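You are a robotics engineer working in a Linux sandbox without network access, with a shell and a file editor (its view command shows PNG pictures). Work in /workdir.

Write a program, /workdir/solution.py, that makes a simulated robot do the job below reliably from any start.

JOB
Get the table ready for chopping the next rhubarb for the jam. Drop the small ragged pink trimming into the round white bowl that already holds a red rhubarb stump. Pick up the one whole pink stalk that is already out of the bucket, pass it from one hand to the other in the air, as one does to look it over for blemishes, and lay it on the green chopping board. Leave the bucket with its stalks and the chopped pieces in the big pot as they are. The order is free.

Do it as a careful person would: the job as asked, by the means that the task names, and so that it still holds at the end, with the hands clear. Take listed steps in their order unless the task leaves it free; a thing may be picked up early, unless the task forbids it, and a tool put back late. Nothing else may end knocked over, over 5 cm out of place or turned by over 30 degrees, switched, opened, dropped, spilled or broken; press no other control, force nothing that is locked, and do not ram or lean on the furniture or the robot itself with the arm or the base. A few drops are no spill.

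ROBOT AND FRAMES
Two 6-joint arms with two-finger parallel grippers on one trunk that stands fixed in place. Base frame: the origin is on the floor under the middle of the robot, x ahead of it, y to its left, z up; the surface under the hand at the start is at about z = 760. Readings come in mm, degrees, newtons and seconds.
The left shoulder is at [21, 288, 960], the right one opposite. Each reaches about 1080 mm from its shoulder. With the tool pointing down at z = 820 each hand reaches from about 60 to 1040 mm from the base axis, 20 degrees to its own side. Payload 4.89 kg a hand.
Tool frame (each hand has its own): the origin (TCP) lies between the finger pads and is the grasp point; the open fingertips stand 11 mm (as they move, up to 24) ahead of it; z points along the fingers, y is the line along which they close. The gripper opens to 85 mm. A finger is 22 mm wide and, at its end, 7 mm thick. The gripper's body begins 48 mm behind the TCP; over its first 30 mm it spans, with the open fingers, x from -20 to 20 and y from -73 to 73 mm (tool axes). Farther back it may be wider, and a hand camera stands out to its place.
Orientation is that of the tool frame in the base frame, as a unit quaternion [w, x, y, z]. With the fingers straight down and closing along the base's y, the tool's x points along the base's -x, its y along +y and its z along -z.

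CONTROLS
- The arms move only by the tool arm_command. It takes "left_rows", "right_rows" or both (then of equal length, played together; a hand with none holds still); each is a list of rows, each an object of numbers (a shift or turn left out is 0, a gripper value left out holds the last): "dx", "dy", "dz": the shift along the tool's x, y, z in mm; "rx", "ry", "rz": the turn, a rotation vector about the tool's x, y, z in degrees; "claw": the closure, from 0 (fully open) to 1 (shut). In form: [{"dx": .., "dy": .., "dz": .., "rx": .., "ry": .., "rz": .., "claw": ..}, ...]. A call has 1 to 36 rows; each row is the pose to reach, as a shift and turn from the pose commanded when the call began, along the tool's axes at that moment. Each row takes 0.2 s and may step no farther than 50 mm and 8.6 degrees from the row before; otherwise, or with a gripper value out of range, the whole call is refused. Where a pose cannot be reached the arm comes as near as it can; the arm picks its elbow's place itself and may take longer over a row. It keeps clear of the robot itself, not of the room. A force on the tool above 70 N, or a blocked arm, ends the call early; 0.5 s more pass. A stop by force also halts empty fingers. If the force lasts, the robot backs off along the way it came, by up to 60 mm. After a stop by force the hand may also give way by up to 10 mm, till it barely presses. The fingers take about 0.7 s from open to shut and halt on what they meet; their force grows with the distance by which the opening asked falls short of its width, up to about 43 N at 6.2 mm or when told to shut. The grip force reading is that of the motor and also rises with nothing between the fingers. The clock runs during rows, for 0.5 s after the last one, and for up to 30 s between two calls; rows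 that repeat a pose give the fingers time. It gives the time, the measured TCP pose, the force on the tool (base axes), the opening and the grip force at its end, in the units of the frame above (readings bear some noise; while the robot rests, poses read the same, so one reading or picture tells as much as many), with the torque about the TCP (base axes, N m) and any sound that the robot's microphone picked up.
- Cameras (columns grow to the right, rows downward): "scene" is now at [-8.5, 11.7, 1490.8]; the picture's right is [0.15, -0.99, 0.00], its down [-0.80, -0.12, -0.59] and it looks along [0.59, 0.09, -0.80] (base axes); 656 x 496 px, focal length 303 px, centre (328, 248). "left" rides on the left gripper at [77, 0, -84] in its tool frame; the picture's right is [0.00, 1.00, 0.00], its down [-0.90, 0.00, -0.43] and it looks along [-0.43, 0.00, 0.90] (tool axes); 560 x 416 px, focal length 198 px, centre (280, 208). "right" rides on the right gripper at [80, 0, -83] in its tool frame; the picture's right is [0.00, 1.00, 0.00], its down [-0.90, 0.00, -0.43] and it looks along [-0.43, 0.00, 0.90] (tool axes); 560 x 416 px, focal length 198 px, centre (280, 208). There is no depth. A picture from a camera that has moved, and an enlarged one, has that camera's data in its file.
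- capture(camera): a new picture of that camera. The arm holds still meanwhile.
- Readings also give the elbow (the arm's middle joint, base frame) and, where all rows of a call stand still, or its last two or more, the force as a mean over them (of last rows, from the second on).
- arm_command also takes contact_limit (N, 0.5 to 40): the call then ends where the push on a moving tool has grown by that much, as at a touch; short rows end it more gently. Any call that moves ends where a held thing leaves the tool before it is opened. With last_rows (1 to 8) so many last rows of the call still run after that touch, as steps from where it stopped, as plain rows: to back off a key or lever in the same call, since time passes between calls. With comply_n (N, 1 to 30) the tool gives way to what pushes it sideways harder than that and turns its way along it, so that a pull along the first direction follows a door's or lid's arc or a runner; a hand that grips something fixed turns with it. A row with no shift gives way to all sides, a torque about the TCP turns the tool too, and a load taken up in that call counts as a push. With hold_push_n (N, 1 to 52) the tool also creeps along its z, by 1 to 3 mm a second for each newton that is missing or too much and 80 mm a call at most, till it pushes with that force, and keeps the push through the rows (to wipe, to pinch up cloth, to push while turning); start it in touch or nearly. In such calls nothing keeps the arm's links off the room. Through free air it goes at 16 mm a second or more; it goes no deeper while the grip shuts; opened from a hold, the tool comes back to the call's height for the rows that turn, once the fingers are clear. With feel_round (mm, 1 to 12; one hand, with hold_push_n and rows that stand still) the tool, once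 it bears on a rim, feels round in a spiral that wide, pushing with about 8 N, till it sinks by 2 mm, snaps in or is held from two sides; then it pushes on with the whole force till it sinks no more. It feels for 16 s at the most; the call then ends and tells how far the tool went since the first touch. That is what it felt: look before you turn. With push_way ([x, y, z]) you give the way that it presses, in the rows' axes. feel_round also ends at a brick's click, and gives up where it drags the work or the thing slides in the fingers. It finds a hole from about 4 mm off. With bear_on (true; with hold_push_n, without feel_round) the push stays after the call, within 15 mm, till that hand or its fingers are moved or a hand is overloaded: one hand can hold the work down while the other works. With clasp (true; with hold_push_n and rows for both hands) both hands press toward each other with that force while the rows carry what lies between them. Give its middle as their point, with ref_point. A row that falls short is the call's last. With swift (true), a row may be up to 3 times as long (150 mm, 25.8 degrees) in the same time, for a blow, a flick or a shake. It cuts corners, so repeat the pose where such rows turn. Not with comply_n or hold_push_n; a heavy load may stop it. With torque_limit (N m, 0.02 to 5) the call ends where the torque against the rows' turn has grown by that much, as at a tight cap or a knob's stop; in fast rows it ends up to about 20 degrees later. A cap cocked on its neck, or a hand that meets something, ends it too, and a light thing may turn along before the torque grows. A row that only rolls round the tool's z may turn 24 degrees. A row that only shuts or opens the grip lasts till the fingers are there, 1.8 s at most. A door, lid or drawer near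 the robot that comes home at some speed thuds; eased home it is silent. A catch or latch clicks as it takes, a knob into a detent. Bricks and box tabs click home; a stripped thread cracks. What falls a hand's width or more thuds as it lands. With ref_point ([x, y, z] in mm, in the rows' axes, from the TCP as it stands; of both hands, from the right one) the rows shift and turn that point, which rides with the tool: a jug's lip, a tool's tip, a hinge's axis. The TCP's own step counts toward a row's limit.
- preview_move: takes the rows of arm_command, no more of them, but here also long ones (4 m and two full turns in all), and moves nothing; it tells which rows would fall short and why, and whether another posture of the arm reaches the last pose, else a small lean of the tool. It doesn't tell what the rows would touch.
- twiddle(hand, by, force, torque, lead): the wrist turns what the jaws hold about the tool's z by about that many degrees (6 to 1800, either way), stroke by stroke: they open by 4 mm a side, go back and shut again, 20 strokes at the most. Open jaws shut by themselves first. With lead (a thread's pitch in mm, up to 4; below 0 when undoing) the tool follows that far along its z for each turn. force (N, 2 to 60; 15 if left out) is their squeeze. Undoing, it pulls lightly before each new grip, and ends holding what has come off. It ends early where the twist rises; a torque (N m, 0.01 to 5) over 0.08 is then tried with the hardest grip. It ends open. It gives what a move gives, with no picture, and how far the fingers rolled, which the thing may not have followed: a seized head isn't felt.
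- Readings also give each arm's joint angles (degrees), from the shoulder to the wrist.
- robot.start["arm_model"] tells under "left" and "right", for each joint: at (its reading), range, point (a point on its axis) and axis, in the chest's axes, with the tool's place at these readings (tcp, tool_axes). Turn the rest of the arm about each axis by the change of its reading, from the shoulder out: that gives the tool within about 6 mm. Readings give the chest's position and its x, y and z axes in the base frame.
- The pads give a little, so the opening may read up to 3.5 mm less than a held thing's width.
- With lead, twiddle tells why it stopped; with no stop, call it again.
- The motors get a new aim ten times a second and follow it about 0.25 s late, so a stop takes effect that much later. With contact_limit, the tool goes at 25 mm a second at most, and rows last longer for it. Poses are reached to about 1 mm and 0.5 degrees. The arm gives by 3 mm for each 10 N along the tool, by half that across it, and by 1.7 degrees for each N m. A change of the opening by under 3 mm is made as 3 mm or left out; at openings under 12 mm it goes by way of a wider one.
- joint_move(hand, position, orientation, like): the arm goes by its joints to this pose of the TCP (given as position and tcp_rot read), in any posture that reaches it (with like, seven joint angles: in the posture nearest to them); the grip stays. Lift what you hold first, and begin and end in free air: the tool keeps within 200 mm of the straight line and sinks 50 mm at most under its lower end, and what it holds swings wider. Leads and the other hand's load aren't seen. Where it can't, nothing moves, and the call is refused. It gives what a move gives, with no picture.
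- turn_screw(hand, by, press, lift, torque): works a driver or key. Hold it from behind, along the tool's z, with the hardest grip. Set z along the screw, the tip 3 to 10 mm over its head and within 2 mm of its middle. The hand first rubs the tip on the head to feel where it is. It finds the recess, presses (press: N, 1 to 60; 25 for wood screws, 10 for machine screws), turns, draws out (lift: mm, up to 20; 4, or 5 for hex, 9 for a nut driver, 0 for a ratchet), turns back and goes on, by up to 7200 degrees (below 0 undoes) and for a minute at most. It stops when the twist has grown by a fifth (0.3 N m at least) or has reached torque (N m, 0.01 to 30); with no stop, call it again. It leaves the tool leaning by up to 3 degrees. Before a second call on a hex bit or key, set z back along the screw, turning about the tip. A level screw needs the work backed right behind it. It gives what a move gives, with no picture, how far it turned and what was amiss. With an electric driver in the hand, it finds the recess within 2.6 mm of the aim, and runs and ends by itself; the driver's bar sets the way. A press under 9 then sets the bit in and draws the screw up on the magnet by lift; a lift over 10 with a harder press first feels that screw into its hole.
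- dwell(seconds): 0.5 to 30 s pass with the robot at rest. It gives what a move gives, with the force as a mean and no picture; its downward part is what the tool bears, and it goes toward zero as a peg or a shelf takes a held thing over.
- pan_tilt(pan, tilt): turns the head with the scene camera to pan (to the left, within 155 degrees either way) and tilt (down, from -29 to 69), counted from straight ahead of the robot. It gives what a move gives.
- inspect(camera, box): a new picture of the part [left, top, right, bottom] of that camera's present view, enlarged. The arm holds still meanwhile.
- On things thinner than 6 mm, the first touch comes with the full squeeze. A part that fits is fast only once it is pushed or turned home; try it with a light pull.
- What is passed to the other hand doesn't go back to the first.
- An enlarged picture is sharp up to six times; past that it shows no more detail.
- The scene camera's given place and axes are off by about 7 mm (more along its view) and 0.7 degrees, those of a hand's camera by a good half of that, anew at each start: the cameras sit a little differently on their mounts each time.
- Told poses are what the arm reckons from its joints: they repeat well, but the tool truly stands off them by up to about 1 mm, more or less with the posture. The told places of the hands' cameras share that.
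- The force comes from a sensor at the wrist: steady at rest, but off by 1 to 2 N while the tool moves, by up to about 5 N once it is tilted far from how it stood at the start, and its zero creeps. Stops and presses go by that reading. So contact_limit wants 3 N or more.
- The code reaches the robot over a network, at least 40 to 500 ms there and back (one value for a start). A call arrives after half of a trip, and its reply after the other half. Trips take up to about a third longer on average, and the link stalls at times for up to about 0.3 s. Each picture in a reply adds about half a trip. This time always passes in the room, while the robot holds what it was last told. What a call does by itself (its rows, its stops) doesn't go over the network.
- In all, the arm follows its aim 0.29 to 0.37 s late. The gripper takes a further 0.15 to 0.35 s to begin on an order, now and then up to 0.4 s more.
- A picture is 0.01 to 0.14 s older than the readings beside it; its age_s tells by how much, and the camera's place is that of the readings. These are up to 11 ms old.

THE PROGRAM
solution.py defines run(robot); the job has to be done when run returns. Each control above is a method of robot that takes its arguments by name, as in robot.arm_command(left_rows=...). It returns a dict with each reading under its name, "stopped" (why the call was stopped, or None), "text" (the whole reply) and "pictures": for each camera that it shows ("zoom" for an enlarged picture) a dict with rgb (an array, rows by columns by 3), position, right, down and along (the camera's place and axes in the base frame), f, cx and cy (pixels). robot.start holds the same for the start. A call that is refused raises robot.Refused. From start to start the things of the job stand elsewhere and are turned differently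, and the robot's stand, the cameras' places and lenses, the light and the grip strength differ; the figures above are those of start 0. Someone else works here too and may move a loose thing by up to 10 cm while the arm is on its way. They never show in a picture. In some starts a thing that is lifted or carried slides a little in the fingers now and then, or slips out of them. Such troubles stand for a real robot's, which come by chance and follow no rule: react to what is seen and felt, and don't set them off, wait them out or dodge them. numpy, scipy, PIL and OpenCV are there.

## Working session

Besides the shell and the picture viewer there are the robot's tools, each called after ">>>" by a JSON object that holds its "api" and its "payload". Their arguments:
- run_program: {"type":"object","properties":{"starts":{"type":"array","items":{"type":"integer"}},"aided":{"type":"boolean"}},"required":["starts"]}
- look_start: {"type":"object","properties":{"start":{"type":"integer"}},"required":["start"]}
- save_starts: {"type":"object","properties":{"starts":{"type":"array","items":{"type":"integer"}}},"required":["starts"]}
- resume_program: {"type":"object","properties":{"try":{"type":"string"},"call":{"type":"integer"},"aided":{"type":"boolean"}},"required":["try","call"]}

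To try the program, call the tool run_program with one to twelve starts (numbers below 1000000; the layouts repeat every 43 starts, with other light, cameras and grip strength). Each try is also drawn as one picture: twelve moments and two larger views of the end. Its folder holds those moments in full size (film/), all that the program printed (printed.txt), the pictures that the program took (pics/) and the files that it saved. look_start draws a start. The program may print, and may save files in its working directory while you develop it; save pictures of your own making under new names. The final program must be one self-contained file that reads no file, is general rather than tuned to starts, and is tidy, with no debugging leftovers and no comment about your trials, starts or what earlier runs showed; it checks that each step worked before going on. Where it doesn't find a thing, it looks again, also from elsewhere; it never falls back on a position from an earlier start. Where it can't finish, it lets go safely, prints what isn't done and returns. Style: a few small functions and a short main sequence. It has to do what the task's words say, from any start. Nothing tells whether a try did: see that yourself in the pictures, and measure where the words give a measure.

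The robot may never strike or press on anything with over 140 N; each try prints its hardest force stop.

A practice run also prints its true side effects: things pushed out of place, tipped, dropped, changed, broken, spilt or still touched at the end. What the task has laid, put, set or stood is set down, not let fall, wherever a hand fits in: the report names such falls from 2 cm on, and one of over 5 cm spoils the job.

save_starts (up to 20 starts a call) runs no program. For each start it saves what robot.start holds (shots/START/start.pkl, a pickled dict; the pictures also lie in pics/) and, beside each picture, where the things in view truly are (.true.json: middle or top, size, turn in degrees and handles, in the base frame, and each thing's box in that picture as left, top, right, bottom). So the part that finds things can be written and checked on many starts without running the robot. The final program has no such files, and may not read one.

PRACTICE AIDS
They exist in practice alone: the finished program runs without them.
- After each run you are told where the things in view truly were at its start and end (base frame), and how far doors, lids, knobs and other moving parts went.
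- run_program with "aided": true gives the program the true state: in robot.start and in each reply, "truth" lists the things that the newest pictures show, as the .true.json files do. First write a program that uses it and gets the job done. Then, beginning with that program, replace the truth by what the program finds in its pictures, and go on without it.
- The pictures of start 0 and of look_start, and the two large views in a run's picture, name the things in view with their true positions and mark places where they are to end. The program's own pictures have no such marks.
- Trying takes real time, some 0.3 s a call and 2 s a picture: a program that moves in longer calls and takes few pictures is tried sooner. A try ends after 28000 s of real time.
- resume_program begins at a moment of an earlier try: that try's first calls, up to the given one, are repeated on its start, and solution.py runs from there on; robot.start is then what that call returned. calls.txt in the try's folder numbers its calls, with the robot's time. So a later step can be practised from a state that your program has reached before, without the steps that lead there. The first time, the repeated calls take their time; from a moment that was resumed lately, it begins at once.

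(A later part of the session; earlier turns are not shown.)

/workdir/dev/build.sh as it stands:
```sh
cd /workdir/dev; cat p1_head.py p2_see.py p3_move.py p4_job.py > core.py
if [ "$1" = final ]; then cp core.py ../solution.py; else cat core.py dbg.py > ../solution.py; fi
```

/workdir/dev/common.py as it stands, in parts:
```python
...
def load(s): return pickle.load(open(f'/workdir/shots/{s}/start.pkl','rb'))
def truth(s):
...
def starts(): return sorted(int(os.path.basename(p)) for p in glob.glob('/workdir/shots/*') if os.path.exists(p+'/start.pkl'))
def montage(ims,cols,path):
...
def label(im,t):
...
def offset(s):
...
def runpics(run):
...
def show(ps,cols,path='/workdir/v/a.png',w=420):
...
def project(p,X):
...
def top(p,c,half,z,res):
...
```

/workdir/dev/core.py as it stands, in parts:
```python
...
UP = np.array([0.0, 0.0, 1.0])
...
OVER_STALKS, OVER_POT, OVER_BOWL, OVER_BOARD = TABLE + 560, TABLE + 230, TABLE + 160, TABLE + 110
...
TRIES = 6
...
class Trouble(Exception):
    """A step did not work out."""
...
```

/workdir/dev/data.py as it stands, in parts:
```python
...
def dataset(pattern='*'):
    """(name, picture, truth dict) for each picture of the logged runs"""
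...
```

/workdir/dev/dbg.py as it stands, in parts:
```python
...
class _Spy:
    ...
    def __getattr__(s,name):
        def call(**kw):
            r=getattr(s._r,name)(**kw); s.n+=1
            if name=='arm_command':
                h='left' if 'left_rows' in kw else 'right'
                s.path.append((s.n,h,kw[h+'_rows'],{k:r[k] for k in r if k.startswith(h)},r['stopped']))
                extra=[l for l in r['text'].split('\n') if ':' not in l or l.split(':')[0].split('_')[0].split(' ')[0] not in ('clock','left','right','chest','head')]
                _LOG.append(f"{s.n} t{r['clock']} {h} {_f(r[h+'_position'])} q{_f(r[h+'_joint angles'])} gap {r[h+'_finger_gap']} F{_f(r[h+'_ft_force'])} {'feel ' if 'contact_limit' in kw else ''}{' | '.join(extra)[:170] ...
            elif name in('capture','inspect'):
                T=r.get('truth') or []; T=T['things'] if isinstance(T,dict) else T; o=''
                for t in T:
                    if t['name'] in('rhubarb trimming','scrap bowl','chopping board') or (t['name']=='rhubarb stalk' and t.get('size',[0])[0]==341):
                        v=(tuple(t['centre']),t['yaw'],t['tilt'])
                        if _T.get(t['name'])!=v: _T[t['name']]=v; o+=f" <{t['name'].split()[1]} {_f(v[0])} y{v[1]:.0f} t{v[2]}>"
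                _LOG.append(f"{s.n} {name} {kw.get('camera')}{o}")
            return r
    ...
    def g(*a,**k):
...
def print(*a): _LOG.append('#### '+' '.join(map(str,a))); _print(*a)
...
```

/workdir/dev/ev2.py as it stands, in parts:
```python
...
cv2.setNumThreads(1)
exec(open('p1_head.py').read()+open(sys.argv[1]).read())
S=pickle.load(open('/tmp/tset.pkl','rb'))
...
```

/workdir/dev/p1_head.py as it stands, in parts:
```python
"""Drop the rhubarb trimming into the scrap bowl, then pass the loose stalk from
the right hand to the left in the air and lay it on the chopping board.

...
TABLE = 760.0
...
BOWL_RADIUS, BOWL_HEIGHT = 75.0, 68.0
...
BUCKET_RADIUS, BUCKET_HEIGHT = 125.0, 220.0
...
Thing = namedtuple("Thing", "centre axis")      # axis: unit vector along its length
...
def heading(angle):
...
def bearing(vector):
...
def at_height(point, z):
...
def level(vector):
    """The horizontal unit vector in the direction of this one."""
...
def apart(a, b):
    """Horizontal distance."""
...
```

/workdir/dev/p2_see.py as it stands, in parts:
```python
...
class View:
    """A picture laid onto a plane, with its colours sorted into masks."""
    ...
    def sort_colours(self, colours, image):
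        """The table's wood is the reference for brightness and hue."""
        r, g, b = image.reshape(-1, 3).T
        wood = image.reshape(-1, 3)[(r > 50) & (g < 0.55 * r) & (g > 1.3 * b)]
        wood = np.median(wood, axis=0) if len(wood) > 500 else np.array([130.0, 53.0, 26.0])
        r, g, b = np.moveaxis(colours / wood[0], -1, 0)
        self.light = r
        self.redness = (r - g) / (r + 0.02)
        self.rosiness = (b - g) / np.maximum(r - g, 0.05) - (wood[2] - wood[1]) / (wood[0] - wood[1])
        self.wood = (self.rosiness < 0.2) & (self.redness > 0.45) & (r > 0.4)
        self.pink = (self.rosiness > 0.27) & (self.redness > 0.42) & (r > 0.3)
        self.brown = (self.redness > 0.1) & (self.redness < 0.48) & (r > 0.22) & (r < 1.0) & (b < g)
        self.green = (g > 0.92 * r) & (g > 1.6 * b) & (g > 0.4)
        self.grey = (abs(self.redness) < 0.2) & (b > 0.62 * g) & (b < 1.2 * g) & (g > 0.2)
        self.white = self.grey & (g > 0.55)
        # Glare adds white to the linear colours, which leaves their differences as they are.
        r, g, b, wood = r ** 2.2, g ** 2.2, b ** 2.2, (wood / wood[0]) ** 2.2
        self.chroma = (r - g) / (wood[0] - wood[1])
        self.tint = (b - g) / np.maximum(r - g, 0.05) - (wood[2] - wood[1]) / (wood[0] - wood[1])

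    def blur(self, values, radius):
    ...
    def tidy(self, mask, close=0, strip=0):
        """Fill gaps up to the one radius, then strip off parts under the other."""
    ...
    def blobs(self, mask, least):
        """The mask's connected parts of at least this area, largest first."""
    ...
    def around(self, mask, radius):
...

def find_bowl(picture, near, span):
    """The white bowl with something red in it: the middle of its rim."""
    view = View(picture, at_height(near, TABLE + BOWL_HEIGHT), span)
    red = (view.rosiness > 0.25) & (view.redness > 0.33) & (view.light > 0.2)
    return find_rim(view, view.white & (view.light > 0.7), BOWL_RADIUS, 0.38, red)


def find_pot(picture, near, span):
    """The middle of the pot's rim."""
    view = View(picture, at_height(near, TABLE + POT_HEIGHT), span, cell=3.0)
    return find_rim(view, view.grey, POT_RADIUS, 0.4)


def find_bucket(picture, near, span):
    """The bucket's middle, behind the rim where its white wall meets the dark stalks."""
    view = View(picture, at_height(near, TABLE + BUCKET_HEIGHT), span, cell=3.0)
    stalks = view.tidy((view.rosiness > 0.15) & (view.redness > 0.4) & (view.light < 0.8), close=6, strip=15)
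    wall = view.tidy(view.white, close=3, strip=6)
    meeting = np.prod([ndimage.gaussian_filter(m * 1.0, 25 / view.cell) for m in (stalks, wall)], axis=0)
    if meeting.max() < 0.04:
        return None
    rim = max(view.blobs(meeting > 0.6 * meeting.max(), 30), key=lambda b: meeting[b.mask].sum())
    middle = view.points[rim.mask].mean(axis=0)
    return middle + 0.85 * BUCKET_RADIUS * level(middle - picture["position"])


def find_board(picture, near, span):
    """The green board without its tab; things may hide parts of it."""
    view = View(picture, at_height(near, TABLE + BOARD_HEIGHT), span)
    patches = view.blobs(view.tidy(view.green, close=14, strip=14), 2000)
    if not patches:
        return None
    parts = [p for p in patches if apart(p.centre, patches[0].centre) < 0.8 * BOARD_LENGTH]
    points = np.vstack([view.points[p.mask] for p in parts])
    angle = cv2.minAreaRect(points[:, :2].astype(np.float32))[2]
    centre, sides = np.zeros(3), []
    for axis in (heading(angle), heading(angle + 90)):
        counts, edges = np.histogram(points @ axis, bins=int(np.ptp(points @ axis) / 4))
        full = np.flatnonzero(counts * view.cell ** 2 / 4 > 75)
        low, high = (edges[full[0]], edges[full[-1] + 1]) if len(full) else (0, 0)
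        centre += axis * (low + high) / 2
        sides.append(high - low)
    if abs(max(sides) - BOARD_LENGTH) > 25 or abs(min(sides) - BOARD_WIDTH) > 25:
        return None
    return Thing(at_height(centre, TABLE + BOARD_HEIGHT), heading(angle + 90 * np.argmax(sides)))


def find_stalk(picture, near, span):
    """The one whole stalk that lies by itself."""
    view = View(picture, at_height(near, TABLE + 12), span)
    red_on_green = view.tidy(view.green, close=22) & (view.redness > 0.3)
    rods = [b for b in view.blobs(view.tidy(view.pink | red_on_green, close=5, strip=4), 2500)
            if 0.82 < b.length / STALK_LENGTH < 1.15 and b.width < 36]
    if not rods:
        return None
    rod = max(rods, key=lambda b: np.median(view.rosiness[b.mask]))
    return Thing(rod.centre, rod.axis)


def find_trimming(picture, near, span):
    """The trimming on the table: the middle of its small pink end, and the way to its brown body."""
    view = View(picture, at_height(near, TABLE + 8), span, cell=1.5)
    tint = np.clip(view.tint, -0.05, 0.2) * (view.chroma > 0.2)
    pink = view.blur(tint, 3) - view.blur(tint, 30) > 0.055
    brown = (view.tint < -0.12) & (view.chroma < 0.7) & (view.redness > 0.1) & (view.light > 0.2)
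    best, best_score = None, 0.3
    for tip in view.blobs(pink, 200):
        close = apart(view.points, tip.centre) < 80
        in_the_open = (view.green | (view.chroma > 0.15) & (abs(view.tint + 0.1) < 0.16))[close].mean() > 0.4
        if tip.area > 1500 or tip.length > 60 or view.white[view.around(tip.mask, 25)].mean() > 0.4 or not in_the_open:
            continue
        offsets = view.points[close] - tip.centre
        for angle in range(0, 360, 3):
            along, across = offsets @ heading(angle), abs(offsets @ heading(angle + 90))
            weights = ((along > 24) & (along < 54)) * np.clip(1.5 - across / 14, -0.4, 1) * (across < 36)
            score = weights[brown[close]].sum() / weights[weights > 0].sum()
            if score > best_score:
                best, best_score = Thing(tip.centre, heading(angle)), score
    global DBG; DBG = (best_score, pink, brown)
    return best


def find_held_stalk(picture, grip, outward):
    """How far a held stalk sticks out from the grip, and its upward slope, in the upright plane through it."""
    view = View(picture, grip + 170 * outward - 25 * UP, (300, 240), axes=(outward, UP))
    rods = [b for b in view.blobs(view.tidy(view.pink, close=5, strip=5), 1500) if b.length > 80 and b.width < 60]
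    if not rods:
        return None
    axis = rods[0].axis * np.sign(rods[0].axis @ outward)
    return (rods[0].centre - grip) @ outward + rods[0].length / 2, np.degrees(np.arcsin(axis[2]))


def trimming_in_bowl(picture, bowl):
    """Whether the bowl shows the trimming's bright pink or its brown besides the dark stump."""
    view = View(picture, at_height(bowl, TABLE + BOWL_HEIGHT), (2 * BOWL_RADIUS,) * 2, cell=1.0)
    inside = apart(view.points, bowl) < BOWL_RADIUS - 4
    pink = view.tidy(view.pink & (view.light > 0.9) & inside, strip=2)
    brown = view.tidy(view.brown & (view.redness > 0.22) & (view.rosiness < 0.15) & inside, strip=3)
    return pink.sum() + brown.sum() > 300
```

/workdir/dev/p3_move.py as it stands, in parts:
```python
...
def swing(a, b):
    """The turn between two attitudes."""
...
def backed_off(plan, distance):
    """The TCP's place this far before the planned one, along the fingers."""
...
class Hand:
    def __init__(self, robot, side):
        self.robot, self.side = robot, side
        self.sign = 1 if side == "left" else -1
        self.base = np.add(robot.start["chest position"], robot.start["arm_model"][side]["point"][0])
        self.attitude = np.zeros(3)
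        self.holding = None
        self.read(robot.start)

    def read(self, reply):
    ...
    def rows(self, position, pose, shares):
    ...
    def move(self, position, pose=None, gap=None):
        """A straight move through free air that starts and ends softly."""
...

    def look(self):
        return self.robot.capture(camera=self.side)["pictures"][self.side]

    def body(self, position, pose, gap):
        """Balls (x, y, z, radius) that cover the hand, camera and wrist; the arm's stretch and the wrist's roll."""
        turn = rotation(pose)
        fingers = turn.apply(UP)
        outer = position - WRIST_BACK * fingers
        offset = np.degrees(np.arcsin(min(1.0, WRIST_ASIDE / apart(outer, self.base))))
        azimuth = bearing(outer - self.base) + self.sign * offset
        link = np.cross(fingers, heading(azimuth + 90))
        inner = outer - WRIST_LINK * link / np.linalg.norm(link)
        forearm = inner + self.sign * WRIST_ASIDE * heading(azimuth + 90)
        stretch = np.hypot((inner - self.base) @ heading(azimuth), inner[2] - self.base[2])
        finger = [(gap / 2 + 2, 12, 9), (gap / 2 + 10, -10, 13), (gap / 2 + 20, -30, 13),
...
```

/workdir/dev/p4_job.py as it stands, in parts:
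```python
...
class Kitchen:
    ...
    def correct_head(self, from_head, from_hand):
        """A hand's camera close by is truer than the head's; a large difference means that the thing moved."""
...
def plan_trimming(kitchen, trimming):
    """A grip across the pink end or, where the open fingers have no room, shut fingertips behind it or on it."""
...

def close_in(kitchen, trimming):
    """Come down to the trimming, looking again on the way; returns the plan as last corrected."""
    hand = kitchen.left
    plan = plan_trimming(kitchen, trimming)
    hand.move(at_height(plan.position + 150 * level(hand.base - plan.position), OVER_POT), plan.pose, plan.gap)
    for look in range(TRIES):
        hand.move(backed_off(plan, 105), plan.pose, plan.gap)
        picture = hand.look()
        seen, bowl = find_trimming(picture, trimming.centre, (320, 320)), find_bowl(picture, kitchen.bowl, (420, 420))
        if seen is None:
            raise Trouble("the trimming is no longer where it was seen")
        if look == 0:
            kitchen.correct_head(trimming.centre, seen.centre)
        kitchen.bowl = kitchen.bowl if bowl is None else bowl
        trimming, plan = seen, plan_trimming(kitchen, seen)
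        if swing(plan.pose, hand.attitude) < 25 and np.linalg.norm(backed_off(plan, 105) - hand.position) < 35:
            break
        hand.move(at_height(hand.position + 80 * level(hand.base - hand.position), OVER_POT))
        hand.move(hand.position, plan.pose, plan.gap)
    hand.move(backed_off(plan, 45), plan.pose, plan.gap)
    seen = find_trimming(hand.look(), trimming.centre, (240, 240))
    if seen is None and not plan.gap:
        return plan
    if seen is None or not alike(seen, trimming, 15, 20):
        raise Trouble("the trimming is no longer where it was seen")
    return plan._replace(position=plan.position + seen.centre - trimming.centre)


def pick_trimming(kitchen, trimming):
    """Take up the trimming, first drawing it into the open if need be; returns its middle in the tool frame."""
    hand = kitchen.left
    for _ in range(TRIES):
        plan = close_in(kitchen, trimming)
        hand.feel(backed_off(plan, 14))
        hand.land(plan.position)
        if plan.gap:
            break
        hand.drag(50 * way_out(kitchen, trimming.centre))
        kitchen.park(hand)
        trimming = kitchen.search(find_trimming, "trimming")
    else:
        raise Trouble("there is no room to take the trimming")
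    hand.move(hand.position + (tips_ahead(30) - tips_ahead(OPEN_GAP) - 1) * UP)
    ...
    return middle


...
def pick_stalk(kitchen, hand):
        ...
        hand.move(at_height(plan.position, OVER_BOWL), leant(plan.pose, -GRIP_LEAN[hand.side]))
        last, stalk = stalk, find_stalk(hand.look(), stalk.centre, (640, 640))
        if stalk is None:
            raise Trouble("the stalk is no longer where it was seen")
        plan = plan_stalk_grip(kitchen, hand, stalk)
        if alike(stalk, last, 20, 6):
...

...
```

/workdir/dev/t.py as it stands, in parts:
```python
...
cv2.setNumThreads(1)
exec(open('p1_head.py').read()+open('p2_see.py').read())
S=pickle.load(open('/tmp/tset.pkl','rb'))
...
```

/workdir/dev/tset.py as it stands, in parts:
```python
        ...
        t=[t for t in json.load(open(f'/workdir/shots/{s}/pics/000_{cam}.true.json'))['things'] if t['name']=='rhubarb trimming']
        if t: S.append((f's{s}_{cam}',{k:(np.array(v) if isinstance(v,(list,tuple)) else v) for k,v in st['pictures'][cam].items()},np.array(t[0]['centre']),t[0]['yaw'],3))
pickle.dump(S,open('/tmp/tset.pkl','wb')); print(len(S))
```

View /workdir/v/a.png

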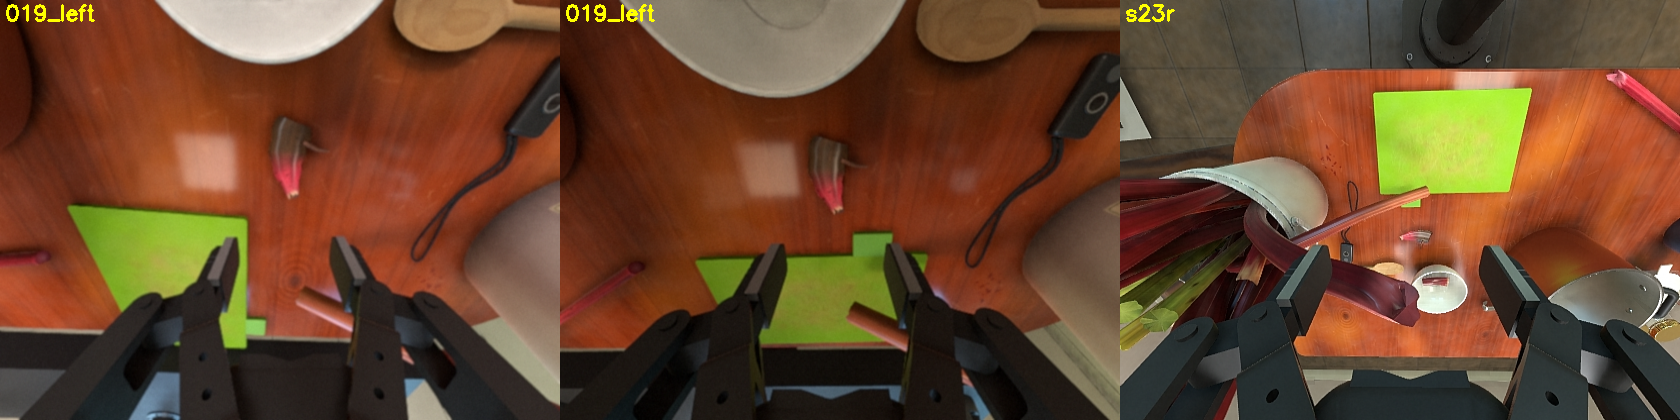

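```bash
cd /workdir/dev; python - <<'E'
s=open('p2_see.py').read()
a=s.index("def find_trimming("); b=s.index("def find_held_stalk(")
s=s[:a]+'''def brown_body(view, tip):
    """How well a brown patch of the trimming's size adjoins a pink tip, and the way to it."""
    brown = (view.tint < -0.12) & (view.chroma < 0.7) & (view.redness > 0.1) & (view.light > 0.2)
    offsets = view.points[brown & (apart(view.points, tip) < 70)] - tip
    fits = []
    for angle in range(0, 360, 3):
        along, across = offsets @ heading(angle), abs(offsets @ heading(angle + 90))
        weights = np.clip(1.5 - across / 14, -0.6, 1)[(along > 24) & (along < 54) & (across < 40)]
        fits.append((weights.sum() * view.cell ** 2 / 630, angle))
    fit, angle = max(fits)
    return min(fit, 1.0), heading(angle)


def find_trimming(picture, near, span):
    """The trimming lying in the open: the middle of its small pink end, and the way to its brown body."""
    view = View(picture, at_height(near, TABLE + 8), span, cell=1.5)
    tint = np.clip(view.tint, -0.05, 0.2) * (view.chroma > 0.2)
    bare = view.green | (view.chroma > 0.1) & (abs(view.tint + 0.1) < 0.2)
    best, best_score = None, 0.22
    for tip in view.blobs(view.blur(tint, 3) - view.blur(tint, 30) > 0.055, 300):
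        if tip.length > 53 or tip.width < 14 or view.white[view.around(tip.mask, 25)].mean() > 0.4:
            continue
        fit, axis = brown_body(view, tip.centre)
        openness = bare[abs(apart(view.points, tip.centre + 18 * axis) - 57) < 12].mean()
        score = fit * openness * min(np.percentile(view.chroma[tip.mask], 75), 1.0)
        if openness > 0.5 and score > best_score:
            best, best_score = Thing(tip.centre, axis), score
    return best


'''+s[b:]
s=s.replace("        self.wood = (self.rosiness < 0.2) & (self.redness > 0.45) & (r > 0.4)\n","")
open('p2_see.py','w').write(s)
E
python ev2.py p2_see.py
cat > ev3.py <<'E'
from data import *
import sys,collections
from multiprocessing import Pool
cv2.setNumThreads(1)
exec(open('p1_head.py').read()+open('p2_see.py').read())
D=[]
for n,p,T,c in dataset('01[2-9]*')+dataset('0[2-9]*'):
    if 'bowl' not in T or not c: continue
    o=T['bowl'][0]-[710,-130,794]
    head=n.endswith(('scene','zoom'))
    for call in c:
        f=call.split()[0]
        if f=='find_stalk': D.append((n,p,f,T['stalk'][0],head))
        if f=='find_board': D.append((n,p,f,T['board'][0]+17*heading(T['board'][1]+90),head))
        if f=='find_bowl' and (head or 'None' not in call): D.append((n,p,f,T['bowl'][0],head))
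        if f=='find_pot': D.append((n,p,f,o+[663,174,0],head))
        if f=='find_bucket' and head: D.append((n,p,f,o+[445,-505,0],head))
for s in starts():
    st=load(s); o=offset(s); T=truth(s); g=lambda n:[t for t in T if t['name']==n and t['centre'][2]<800][0]
    p=st['pictures']['scene']
    D.append((f's{s}',p,'find_stalk',np.array(g('rhubarb stalk')['centre']),'start'))
    D.append((f's{s}',p,'find_board',np.array(g('chopping board')['centre'])+17*heading(g('chopping board')['yaw']+90),'start'))
    D.append((f's{s}',p,'find_bowl',o+[710,-130,0],'start')); D.append((f's{s}',p,'find_pot',o+[663,174,0],'start')); D.append((f's{s}',p,'find_bucket',o+[445,-505,0],'start'))
    if any(t['name']=='rhubarb stalk' and t['centre'][2]<800 for t in json.load(open(f'/workdir/shots/{s}/pics/000_left.true.json'))['things']):
        D.append((f's{s}L',st['pictures']['left'],'find_stalk',np.array(g('rhubarb stalk')['centre']),'startL'))
if len(sys.argv)>1: D=[d for d in D if d[2][5:] in sys.argv[1:]]
def one(i):
    n,p,f,t,head=D[i]
    r=globals()[f](p,[600,0],(950,1600)) if head in(True,'start') else globals()[f](p,t,(640,640) if f=='find_stalk' else (450,450))
    if isinstance(r,Thing): r=r.centre
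    return None if r is None else float(apart(r,t))
with Pool(2) as P: R=P.map(one,range(len(D)))
G=collections.defaultdict(list)
for d,r in zip(D,R): G[d[2],str(d[4])].append((d[0].replace('start',''),r))
for k,v in sorted(G.items()):
    e=[r for n,r in v if r is not None]; lim=60 if k[0]=='find_bucket' else 40
    print(k,len(v),'err50/95',np.percentile(e,[50,95]).round(),'missed',[n for n,r in v if r is None][:14],'bad',[(n,round(r)) for n,r in v if r is not None and r>lim][:10])
E
python ev3.py
```

```text
head 230 found 230 good 230 mean [ 7.6 10.9 -1.5] sd [9.3 9.3 2.6] max [29. 29.  9.] score pct [0. 0. 0. 0.]
  missed 
  bad []
hand 279 found 274 good 273 mean [ 7.9  8.8 -0.8] sd [4.4 3.5 3.1] max [21. 22. 19.] score pct [0. 0. 0. 0.]
  missed 8/008/096_left 8/008/107_left 8/008/118_left 8/008/129_left 8/008/140_left
  bad [('s18_right', [7.0, 19.0, -20.0], 0.0)]
in bowl/air: 39 found []
('find_board', 'True') 138 err50/95 [11. 21.] missed [] bad []
('find_board', 'start') 71 err50/95 [ 9. 18.] missed [] bad []
('find_bowl', 'False') 71 err50/95 [4. 9.] missed ['88/014/019_left'] bad []
('find_bowl', 'True') 81 err50/95 [14. 29.] missed ['6/012/014_scene'] bad []
('find_bowl', 'start') 71 err50/95 [13. 23.] missed ['s6'] bad []
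('find_bucket', 'True') 114 err50/95 [13. 40.] missed ['6/012/004_scene', '68/013/004_scene'] bad [('27/012/042_scene', 272), ('7/012/004_scene', 65), ('103/014/004_scene', 317), ('108/014/004_scene', 63), ('115/014/003_scene', 88)]
('find_bucket', 'start') 71 err50/95 [14. 55.] missed ['s6'] bad [('s8', 271), ('s215', 224)]
('find_pot', 'True') 80 err50/95 [14. 25.] missed [] bad []
('find_pot', 'start') 71 err50/95 [13. 23.] missed [] bad []
('find_stalk', 'False') 38 err50/95 [ 5. 11.] missed [] bad []
('find_stalk', 'True') 78 err50/95 [12. 23.] missed [] bad []
('find_stalk', 'start') 71 err50/95 [ 9. 19.] missed [] bad []
('find_stalk', 'startL') 71 err50/95 [ 6. 20.] missed ['s1L', 's7L', 's10L', 's14L', 's19L', 's20L', 's21L', 's22L', 's23L', 's24L', 's26L', 's28L', 's29L', 's48L'] bad []
```

```bash
cd /workdir/dev; cat > t.py <<'E'
from data import *
exec(open('p1_head.py').read()+open('p2_see.py').read())
ps=[p for p in runpics('012_start27') if p['name']=='042_scene']+[p for p in runpics('014_start103') if p['name']=='004_scene']+[dict(load(s)['pictures']['scene'],name=f's{s}') for s in (8,215,6)]+[p for p in runpics('013_start68') if p['name']=='004_scene']
for p in ps:
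    p.update({k:np.array(p[k]) for k in('position','right','down','along')})
    b=find_bucket(p,[600,0],(950,1600)); p['rgb']=np.ascontiguousarray(p['rgb']).copy()
    if b is not None:
        b=b-0.85*125*level(b-p['position'])
        cv2.circle(p['rgb'],tuple(int(x) for x in project(p,b)),8,(0,255,255),2)
show(ps,3,w=520)
E
python t.py
```

```text
(no output)
```

View /workdir/v/a.png

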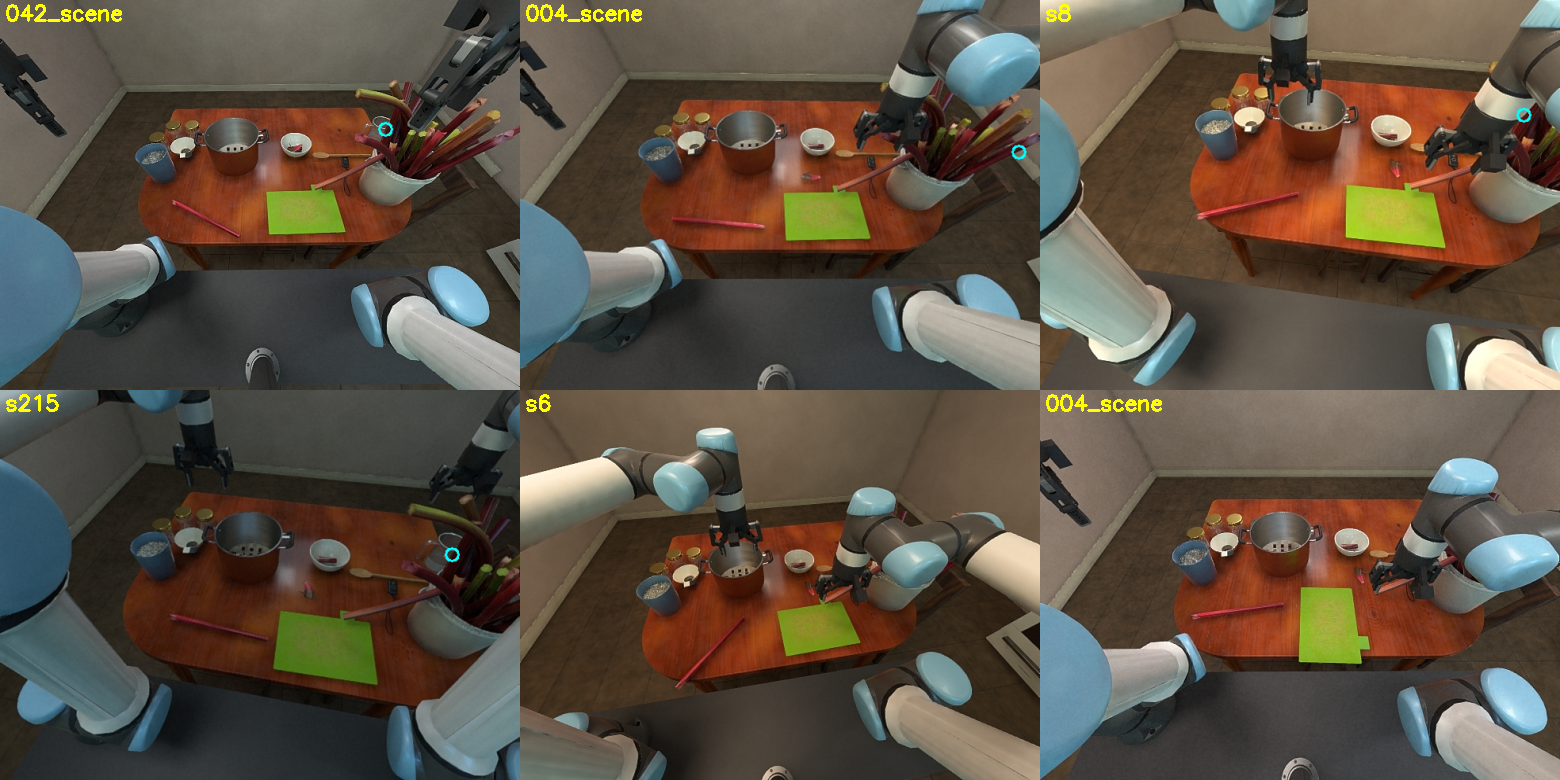

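```bash
cd /workdir/dev; python - <<'E'
s=open('p2_see.py').read()
a=s.index("def find_bucket("); b=s.index("def find_board(")
s=s[:a]+'''def find_bucket(picture, near, span):
    """The bucket's middle, behind the rim where its white wall gives way to the dark stalks."""
    view = View(picture, at_height(near, TABLE + BUCKET_HEIGHT), span, cell=3.0)
    stalks = view.tidy((view.rosiness > 0.15) & (view.redness > 0.4) & (view.light < 0.8), close=6, strip=15)
    stalks, wall = view.blur(stalks, 25), view.blur(view.tidy(view.white, close=3, strip=6), 25)
    rays, slope = (view.points - picture["position"])[..., :2], np.dstack(np.gradient(stalks - wall))
    facing = (rays * slope).sum(axis=2) / (np.linalg.norm(rays, axis=2) * np.linalg.norm(slope, axis=2) + 1e-9)
    meeting = stalks * wall * (facing > 0.3)
    if meeting.max() < 0.04:
        return None
    rim = max(view.blobs(meeting > 0.6 * meeting.max(), 1), key=lambda b: meeting[b.mask].sum())
    middle = view.points[rim.mask].mean(axis=0)
    return middle + 0.85 * BUCKET_RADIUS * level(middle - picture["position"])


'''+s[b:]
s=s.replace("view.blobs(meeting > 0.6 * meeting.max(), 1)","view.blobs(meeting > 0.6 * meeting.max(), 30)")
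open('p2_see.py','w').write(s)
E
python ev3.py bucket
cat > t.py <<'E'
from data import *
exec(open('p1_head.py').read()+open('p2_see.py').read())
np.set_printoptions(precision=0,suppress=True,linewidth=200)
for s in starts():
    st=load(s); o=offset(s); P={c:{k:(np.array(v) if isinstance(v,(list,tuple)) else v) for k,v in p.items()} for c,p in st['pictures'].items()}
    rp=np.array(st['right_position']); t=o+[445,-505,0]
    seen=[find_bucket(P['scene'],[600,0],(950,1600)),find_bucket(P['right'],rp-[0,200,0],(700,600))]
    e=[None if b is None else round(apart(b,t)) for b in seen]
    seen=sorted((b for b in seen if b is not None),key=lambda b:apart(b,rp))
    err=(bearing(rp-seen[0])-bearing(rp-t)+180)%360-180 if seen else None
    if err is None or abs(err)>15 or any(x is None or x>80 for x in e): print(s,rp-o,e,'dir err',err and round(err))
E
python t.py
```

```text
('find_bucket', 'True') 114 err50/95 [13. 32.] missed ['6/012/004_scene', '68/013/004_scene'] bad []
('find_bucket', 'start') 71 err50/95 [14. 49.] missed ['s6'] bad []
4 [ 558. -244. 1076.] [9, 90] dir err 17
6 [ 305. -141. 1046.] [None, 37] dir err 1
7 [ 660. -342. 1061.] [50, None] dir err 7
10 [ 587. -302. 1082.] [11, None] dir err 1
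26 [ 557. -226. 1124.] [8, 81] dir err 15
129 [ 629. -329. 1125.] [3, None] dir err 0
133 [ 556. -224. 1126.] [53, 81] dir err 5
172 [ 595. -326. 1074.] [12, 522] dir err -3
215 [ 698. -404. 1094.] [33, None] dir err -6
272 [ 568. -260. 1064.] [7, 76] dir err 15
287 [ 581. -287. 1095.] [11, 78] dir err 17
301 [ 578. -291. 1092.] [12, 80] dir err 18
```

```bash
cd /workdir/dev; python - <<'E'
s=open('p2_see.py').read()
s=s.replace("""    if meeting.max() < 0.04:
        return None
    rim = max(view.blobs(meeting > 0.6 * meeting.max(), 30), key=lambda b: meeting[b.mask].sum())
    middle = view.points[rim.mask].mean(axis=0)
""","""    rims = view.blobs(meeting > max(0.035, 0.6 * meeting.max()), 30)
    if not rims:
        return None
    middle = view.points[max(rims, key=lambda b: meeting[b.mask].sum()).mask].mean(axis=0)
""")
open('p2_see.py','w').write(s)
E
cat > t.py <<'E'
from data import *
exec(open('p1_head.py').read()+open('p2_see.py').read())
ims=[]; rows=[]
for n,p,T,c in dataset():
    if not n.endswith('left') or c or 'bowl' not in T: continue
    bowl=at_height(T['bowl'][0],828)
    if apart(p['position'],bowl)>200: continue
    b=find_bowl(p,bowl,(450,450))
    if b is None: print('no bowl',n); continue
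    view = View(p, b, (2 * BOWL_RADIUS,) * 2, cell=1.0)
    inside = apart(view.points, b) < BOWL_RADIUS - 4
    pink = view.tidy(view.pink & (view.light > 0.9) & inside, strip=2)
    brown = view.tidy(view.brown & (view.redness > 0.22) & (view.rosiness < 0.15) & inside, strip=3)
    p2=view.tidy((view.tint>0.05)&(view.chroma>0.9)&inside,strip=2)
    allm=view.tidy((view.redness>0.2)&inside,close=3,strip=3)
    isin=apart(T['trimming'][0],bowl)<60
    rows.append((bool(isin),int(pink.sum()+brown.sum()),int(pink.sum()),int(brown.sum()),int(p2.sum()),int(allm.sum()),n[5:]))
    im=top(p,b,(75,75),828,1.0).copy(); cv2.putText(im,f'{n[5:9]} {pink.sum()} {brown.sum()}',(2,12),0,0.45,(255,255,0),1); ims.append((rows[-1],im))
for r in sorted(rows)[:30]: print(r)
ims.sort(key=lambda x:x[0]); montage([i for r,i in ims[:40]],10,'/workdir/v/a.png')
E
python t.py
```

```text
(False, 0, 0, 0, 0, 1241, '110/014/018_left')
(False, 0, 0, 0, 0, 1287, '86/014/076_left')
(False, 0, 0, 0, 0, 1302, '86/014/057_left')
(False, 0, 0, 0, 0, 1304, '86/014/019_left')
(False, 0, 0, 0, 17, 1297, '86/014/038_left')
(False, 0, 0, 0, 22, 1276, '86/014/120_left')
(False, 32, 32, 0, 43, 1252, '86/014/100_left')
(True, 472, 364, 108, 349, 1888, '21/012/038_left')
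(True, 583, 480, 103, 443, 1729, '101/014/037_left')
(True, 607, 567, 40, 525, 1714, '27/012/037_left')
(True, 694, 563, 131, 520, 1214, '66/013/037_left')
(True, 790, 543, 247, 518, 1469, '70/013/055_left')
(True, 829, 280, 549, 247, 1894, '52/013/053_left')
(True, 838, 614, 224, 635, 1716, '105/014/038_left')
(True, 853, 541, 312, 494, 1813, '61/013/038_left')
(True, 887, 551, 336, 581, 1599, '103/014/039_left')
(True, 888, 575, 313, 594, 1997, '108/014/038_left')
(True, 905, 362, 543, 341, 1999, '48/012/039_left')
(True, 916, 554, 362, 543, 2076, '97/014/037_left')
(True, 919, 534, 385, 527, 2073, '8/012/039_left')
(True, 921, 347, 574, 304, 1993, '9/012/072_left')
(True, 944, 427, 517, 407, 2465, '31/012/038_left')
(True, 987, 649, 338, 731, 2026, '55/013/038_left')
(True, 992, 540, 452, 496, 1755, '59/013/036_left')
(True, 1005, 559, 446, 520, 2262, '106/014/037_left')
(True, 1006, 638, 368, 699, 2093, '68/013/039_left')
(True, 1016, 344, 672, 350, 2506, '14/012/037_left')
(True, 1027, 477, 550, 449, 1839, '3/012/056_left')
(True, 1029, 467, 562, 439, 1753, '7/012/038_left')
(True, 1047, 466, 581, 452, 1800, '56/013/058_left')
```

View /workdir/v/a.png

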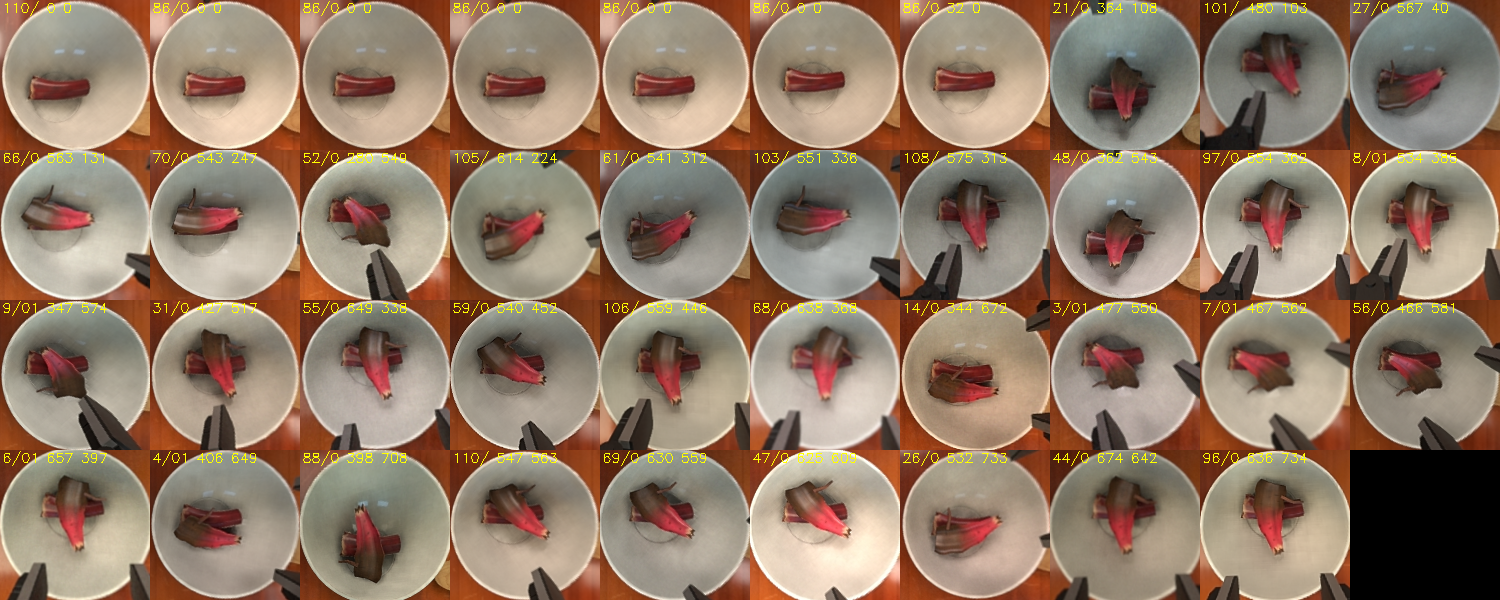

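```bash
cd /workdir/dev; cat > t.py <<'E'
from data import *
exec(open('p1_head.py').read()+open('p2_see.py').read())
ims=[]; k=0
for s in starts():
    st=load(s); T=truth(s); t=[t for t in T if t['name']=='rhubarb stalk' and t['centre'][2]<800][0]; c=np.array(t['centre'])
    p={k:(np.array(v) if isinstance(v,(list,tuple)) else v) for k,v in st['pictures']['left'].items()}
    uv=project(p,c+np.outer([-1,1],heading(t['yaw']))*160)
    if (uv<0).any() or (uv>[560,416]).any(): continue
    k+=1
    if find_stalk(p,c,(640,640)) is None:
        v=View(p,at_height(c,772),(400,400))
        ims+=[label(top(p,c,(200,200),772,2.0),s),(v.tidy(v.pink,close=5,strip=4)[::-1,::-1]*255).astype(np.uint8)]
print(k,len(ims)//2)
if ims: montage(ims[:32],8,'/workdir/v/a.png')
E
python t.py
```

```text
37 0
```

```bash
cd /workdir/dev; python - <<'E'
s=open('p3_move.py').read()
s=s.replace('''    def look(self):
        return self.robot.capture(camera=self.side)["pictures"][self.side]
''','''    def look(self):
        self.picture = self.robot.capture(camera=self.side)["pictures"][self.side]
        return self.picture

    def seek(self, finder, near, span, name):
        """Look for a thing with the hand's camera, and once more from higher up if need be."""
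        found = finder(self.look(), near, span)
        if found is None:
            self.move(self.position + 70 * UP + 40 * level(self.base - self.position))
            found = finder(self.look(), near, span)
        if found is None:
            raise Trouble(f"the {name} is no longer where it was seen")
        return found
''')
s=s.replace("        self.holding = None\n        self.read(robot.start)","        self.holding = self.picture = None\n        self.read(robot.start)")
open('p3_move.py','w').write(s)
s=open('p4_job.py').read()
a=s.index("def close_in("); b=s.index("def pick_trimming(")
s=s[:a]+'''def close_in(kitchen, trimming):
    """Come down to the trimming, looking again on the way; returns it and the plan as last corrected."""
    hand = kitchen.left
    plan = plan_trimming(kitchen, trimming)
    hand.move(at_height(plan.position + 150 * level(hand.base - plan.position), OVER_POT), plan.pose, plan.gap)
    for look in range(TRIES):
        hand.move(backed_off(plan, 105), plan.pose, plan.gap)
        seen = hand.seek(find_trimming, trimming.centre, (340, 340), "trimming")
        if look == 0:
            kitchen.correct_head(trimming.centre, seen.centre)
        bowl = find_bowl(hand.picture, kitchen.bowl, (420, 420))
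        kitchen.bowl = kitchen.bowl if bowl is None else bowl
        trimming, last, plan = seen, plan, plan_trimming(kitchen, seen)
        if swing(plan.pose, last.pose) < 25 and apart(backed_off(plan, 105), backed_off(last, 105)) < 35:
            break
        hand.move(at_height(hand.position + 80 * level(hand.base - hand.position), OVER_POT))
        hand.move(hand.position, plan.pose, plan.gap)
    hand.move(backed_off(plan, 45), plan.pose, plan.gap)
    seen = find_trimming(hand.look(), trimming.centre, (300, 300)) or trimming      # the fingers may hide it
    if apart(seen.centre, trimming.centre) > 15:
        raise Trouble("the trimming has moved")
    return trimming, plan._replace(position=plan.position + seen.centre - trimming.centre)


'''+s[b:]
s=s.replace("        plan = close_in(kitchen, trimming)\n","        trimming, plan = close_in(kitchen, trimming)\n")
s=s.replace("""        last, stalk = stalk, find_stalk(hand.look(), stalk.centre, (640, 640))
        if stalk is None:
            raise Trouble("the stalk is no longer where it was seen")
""","""        last, stalk = stalk, hand.seek(find_stalk, stalk.centre, (640, 640), "stalk")
""")
open('p4_job.py','w').write(s)
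s=open('p2_see.py').read()
s=s.replace("brown.sum() > 300","brown.sum() > 250")
open('p2_see.py','w').write(s)
E
bash build.sh; awk 'length>120' core.py; python -c "exec(open('../solution.py').read())"; grep -n "self.brown\|view.brown\|ndimage" core.py
```

```text
12:from scipy import ndimage
104:        self.brown = (self.redness > 0.1) & (self.redness < 0.48) & (r > 0.22) & (r < 1.0) & (b < g)
135:        labels, _ = ndimage.label(mask)
268:    brown = view.tidy(view.brown & (view.redness > 0.22) & (view.rosiness < 0.15) & inside, strip=3)
```

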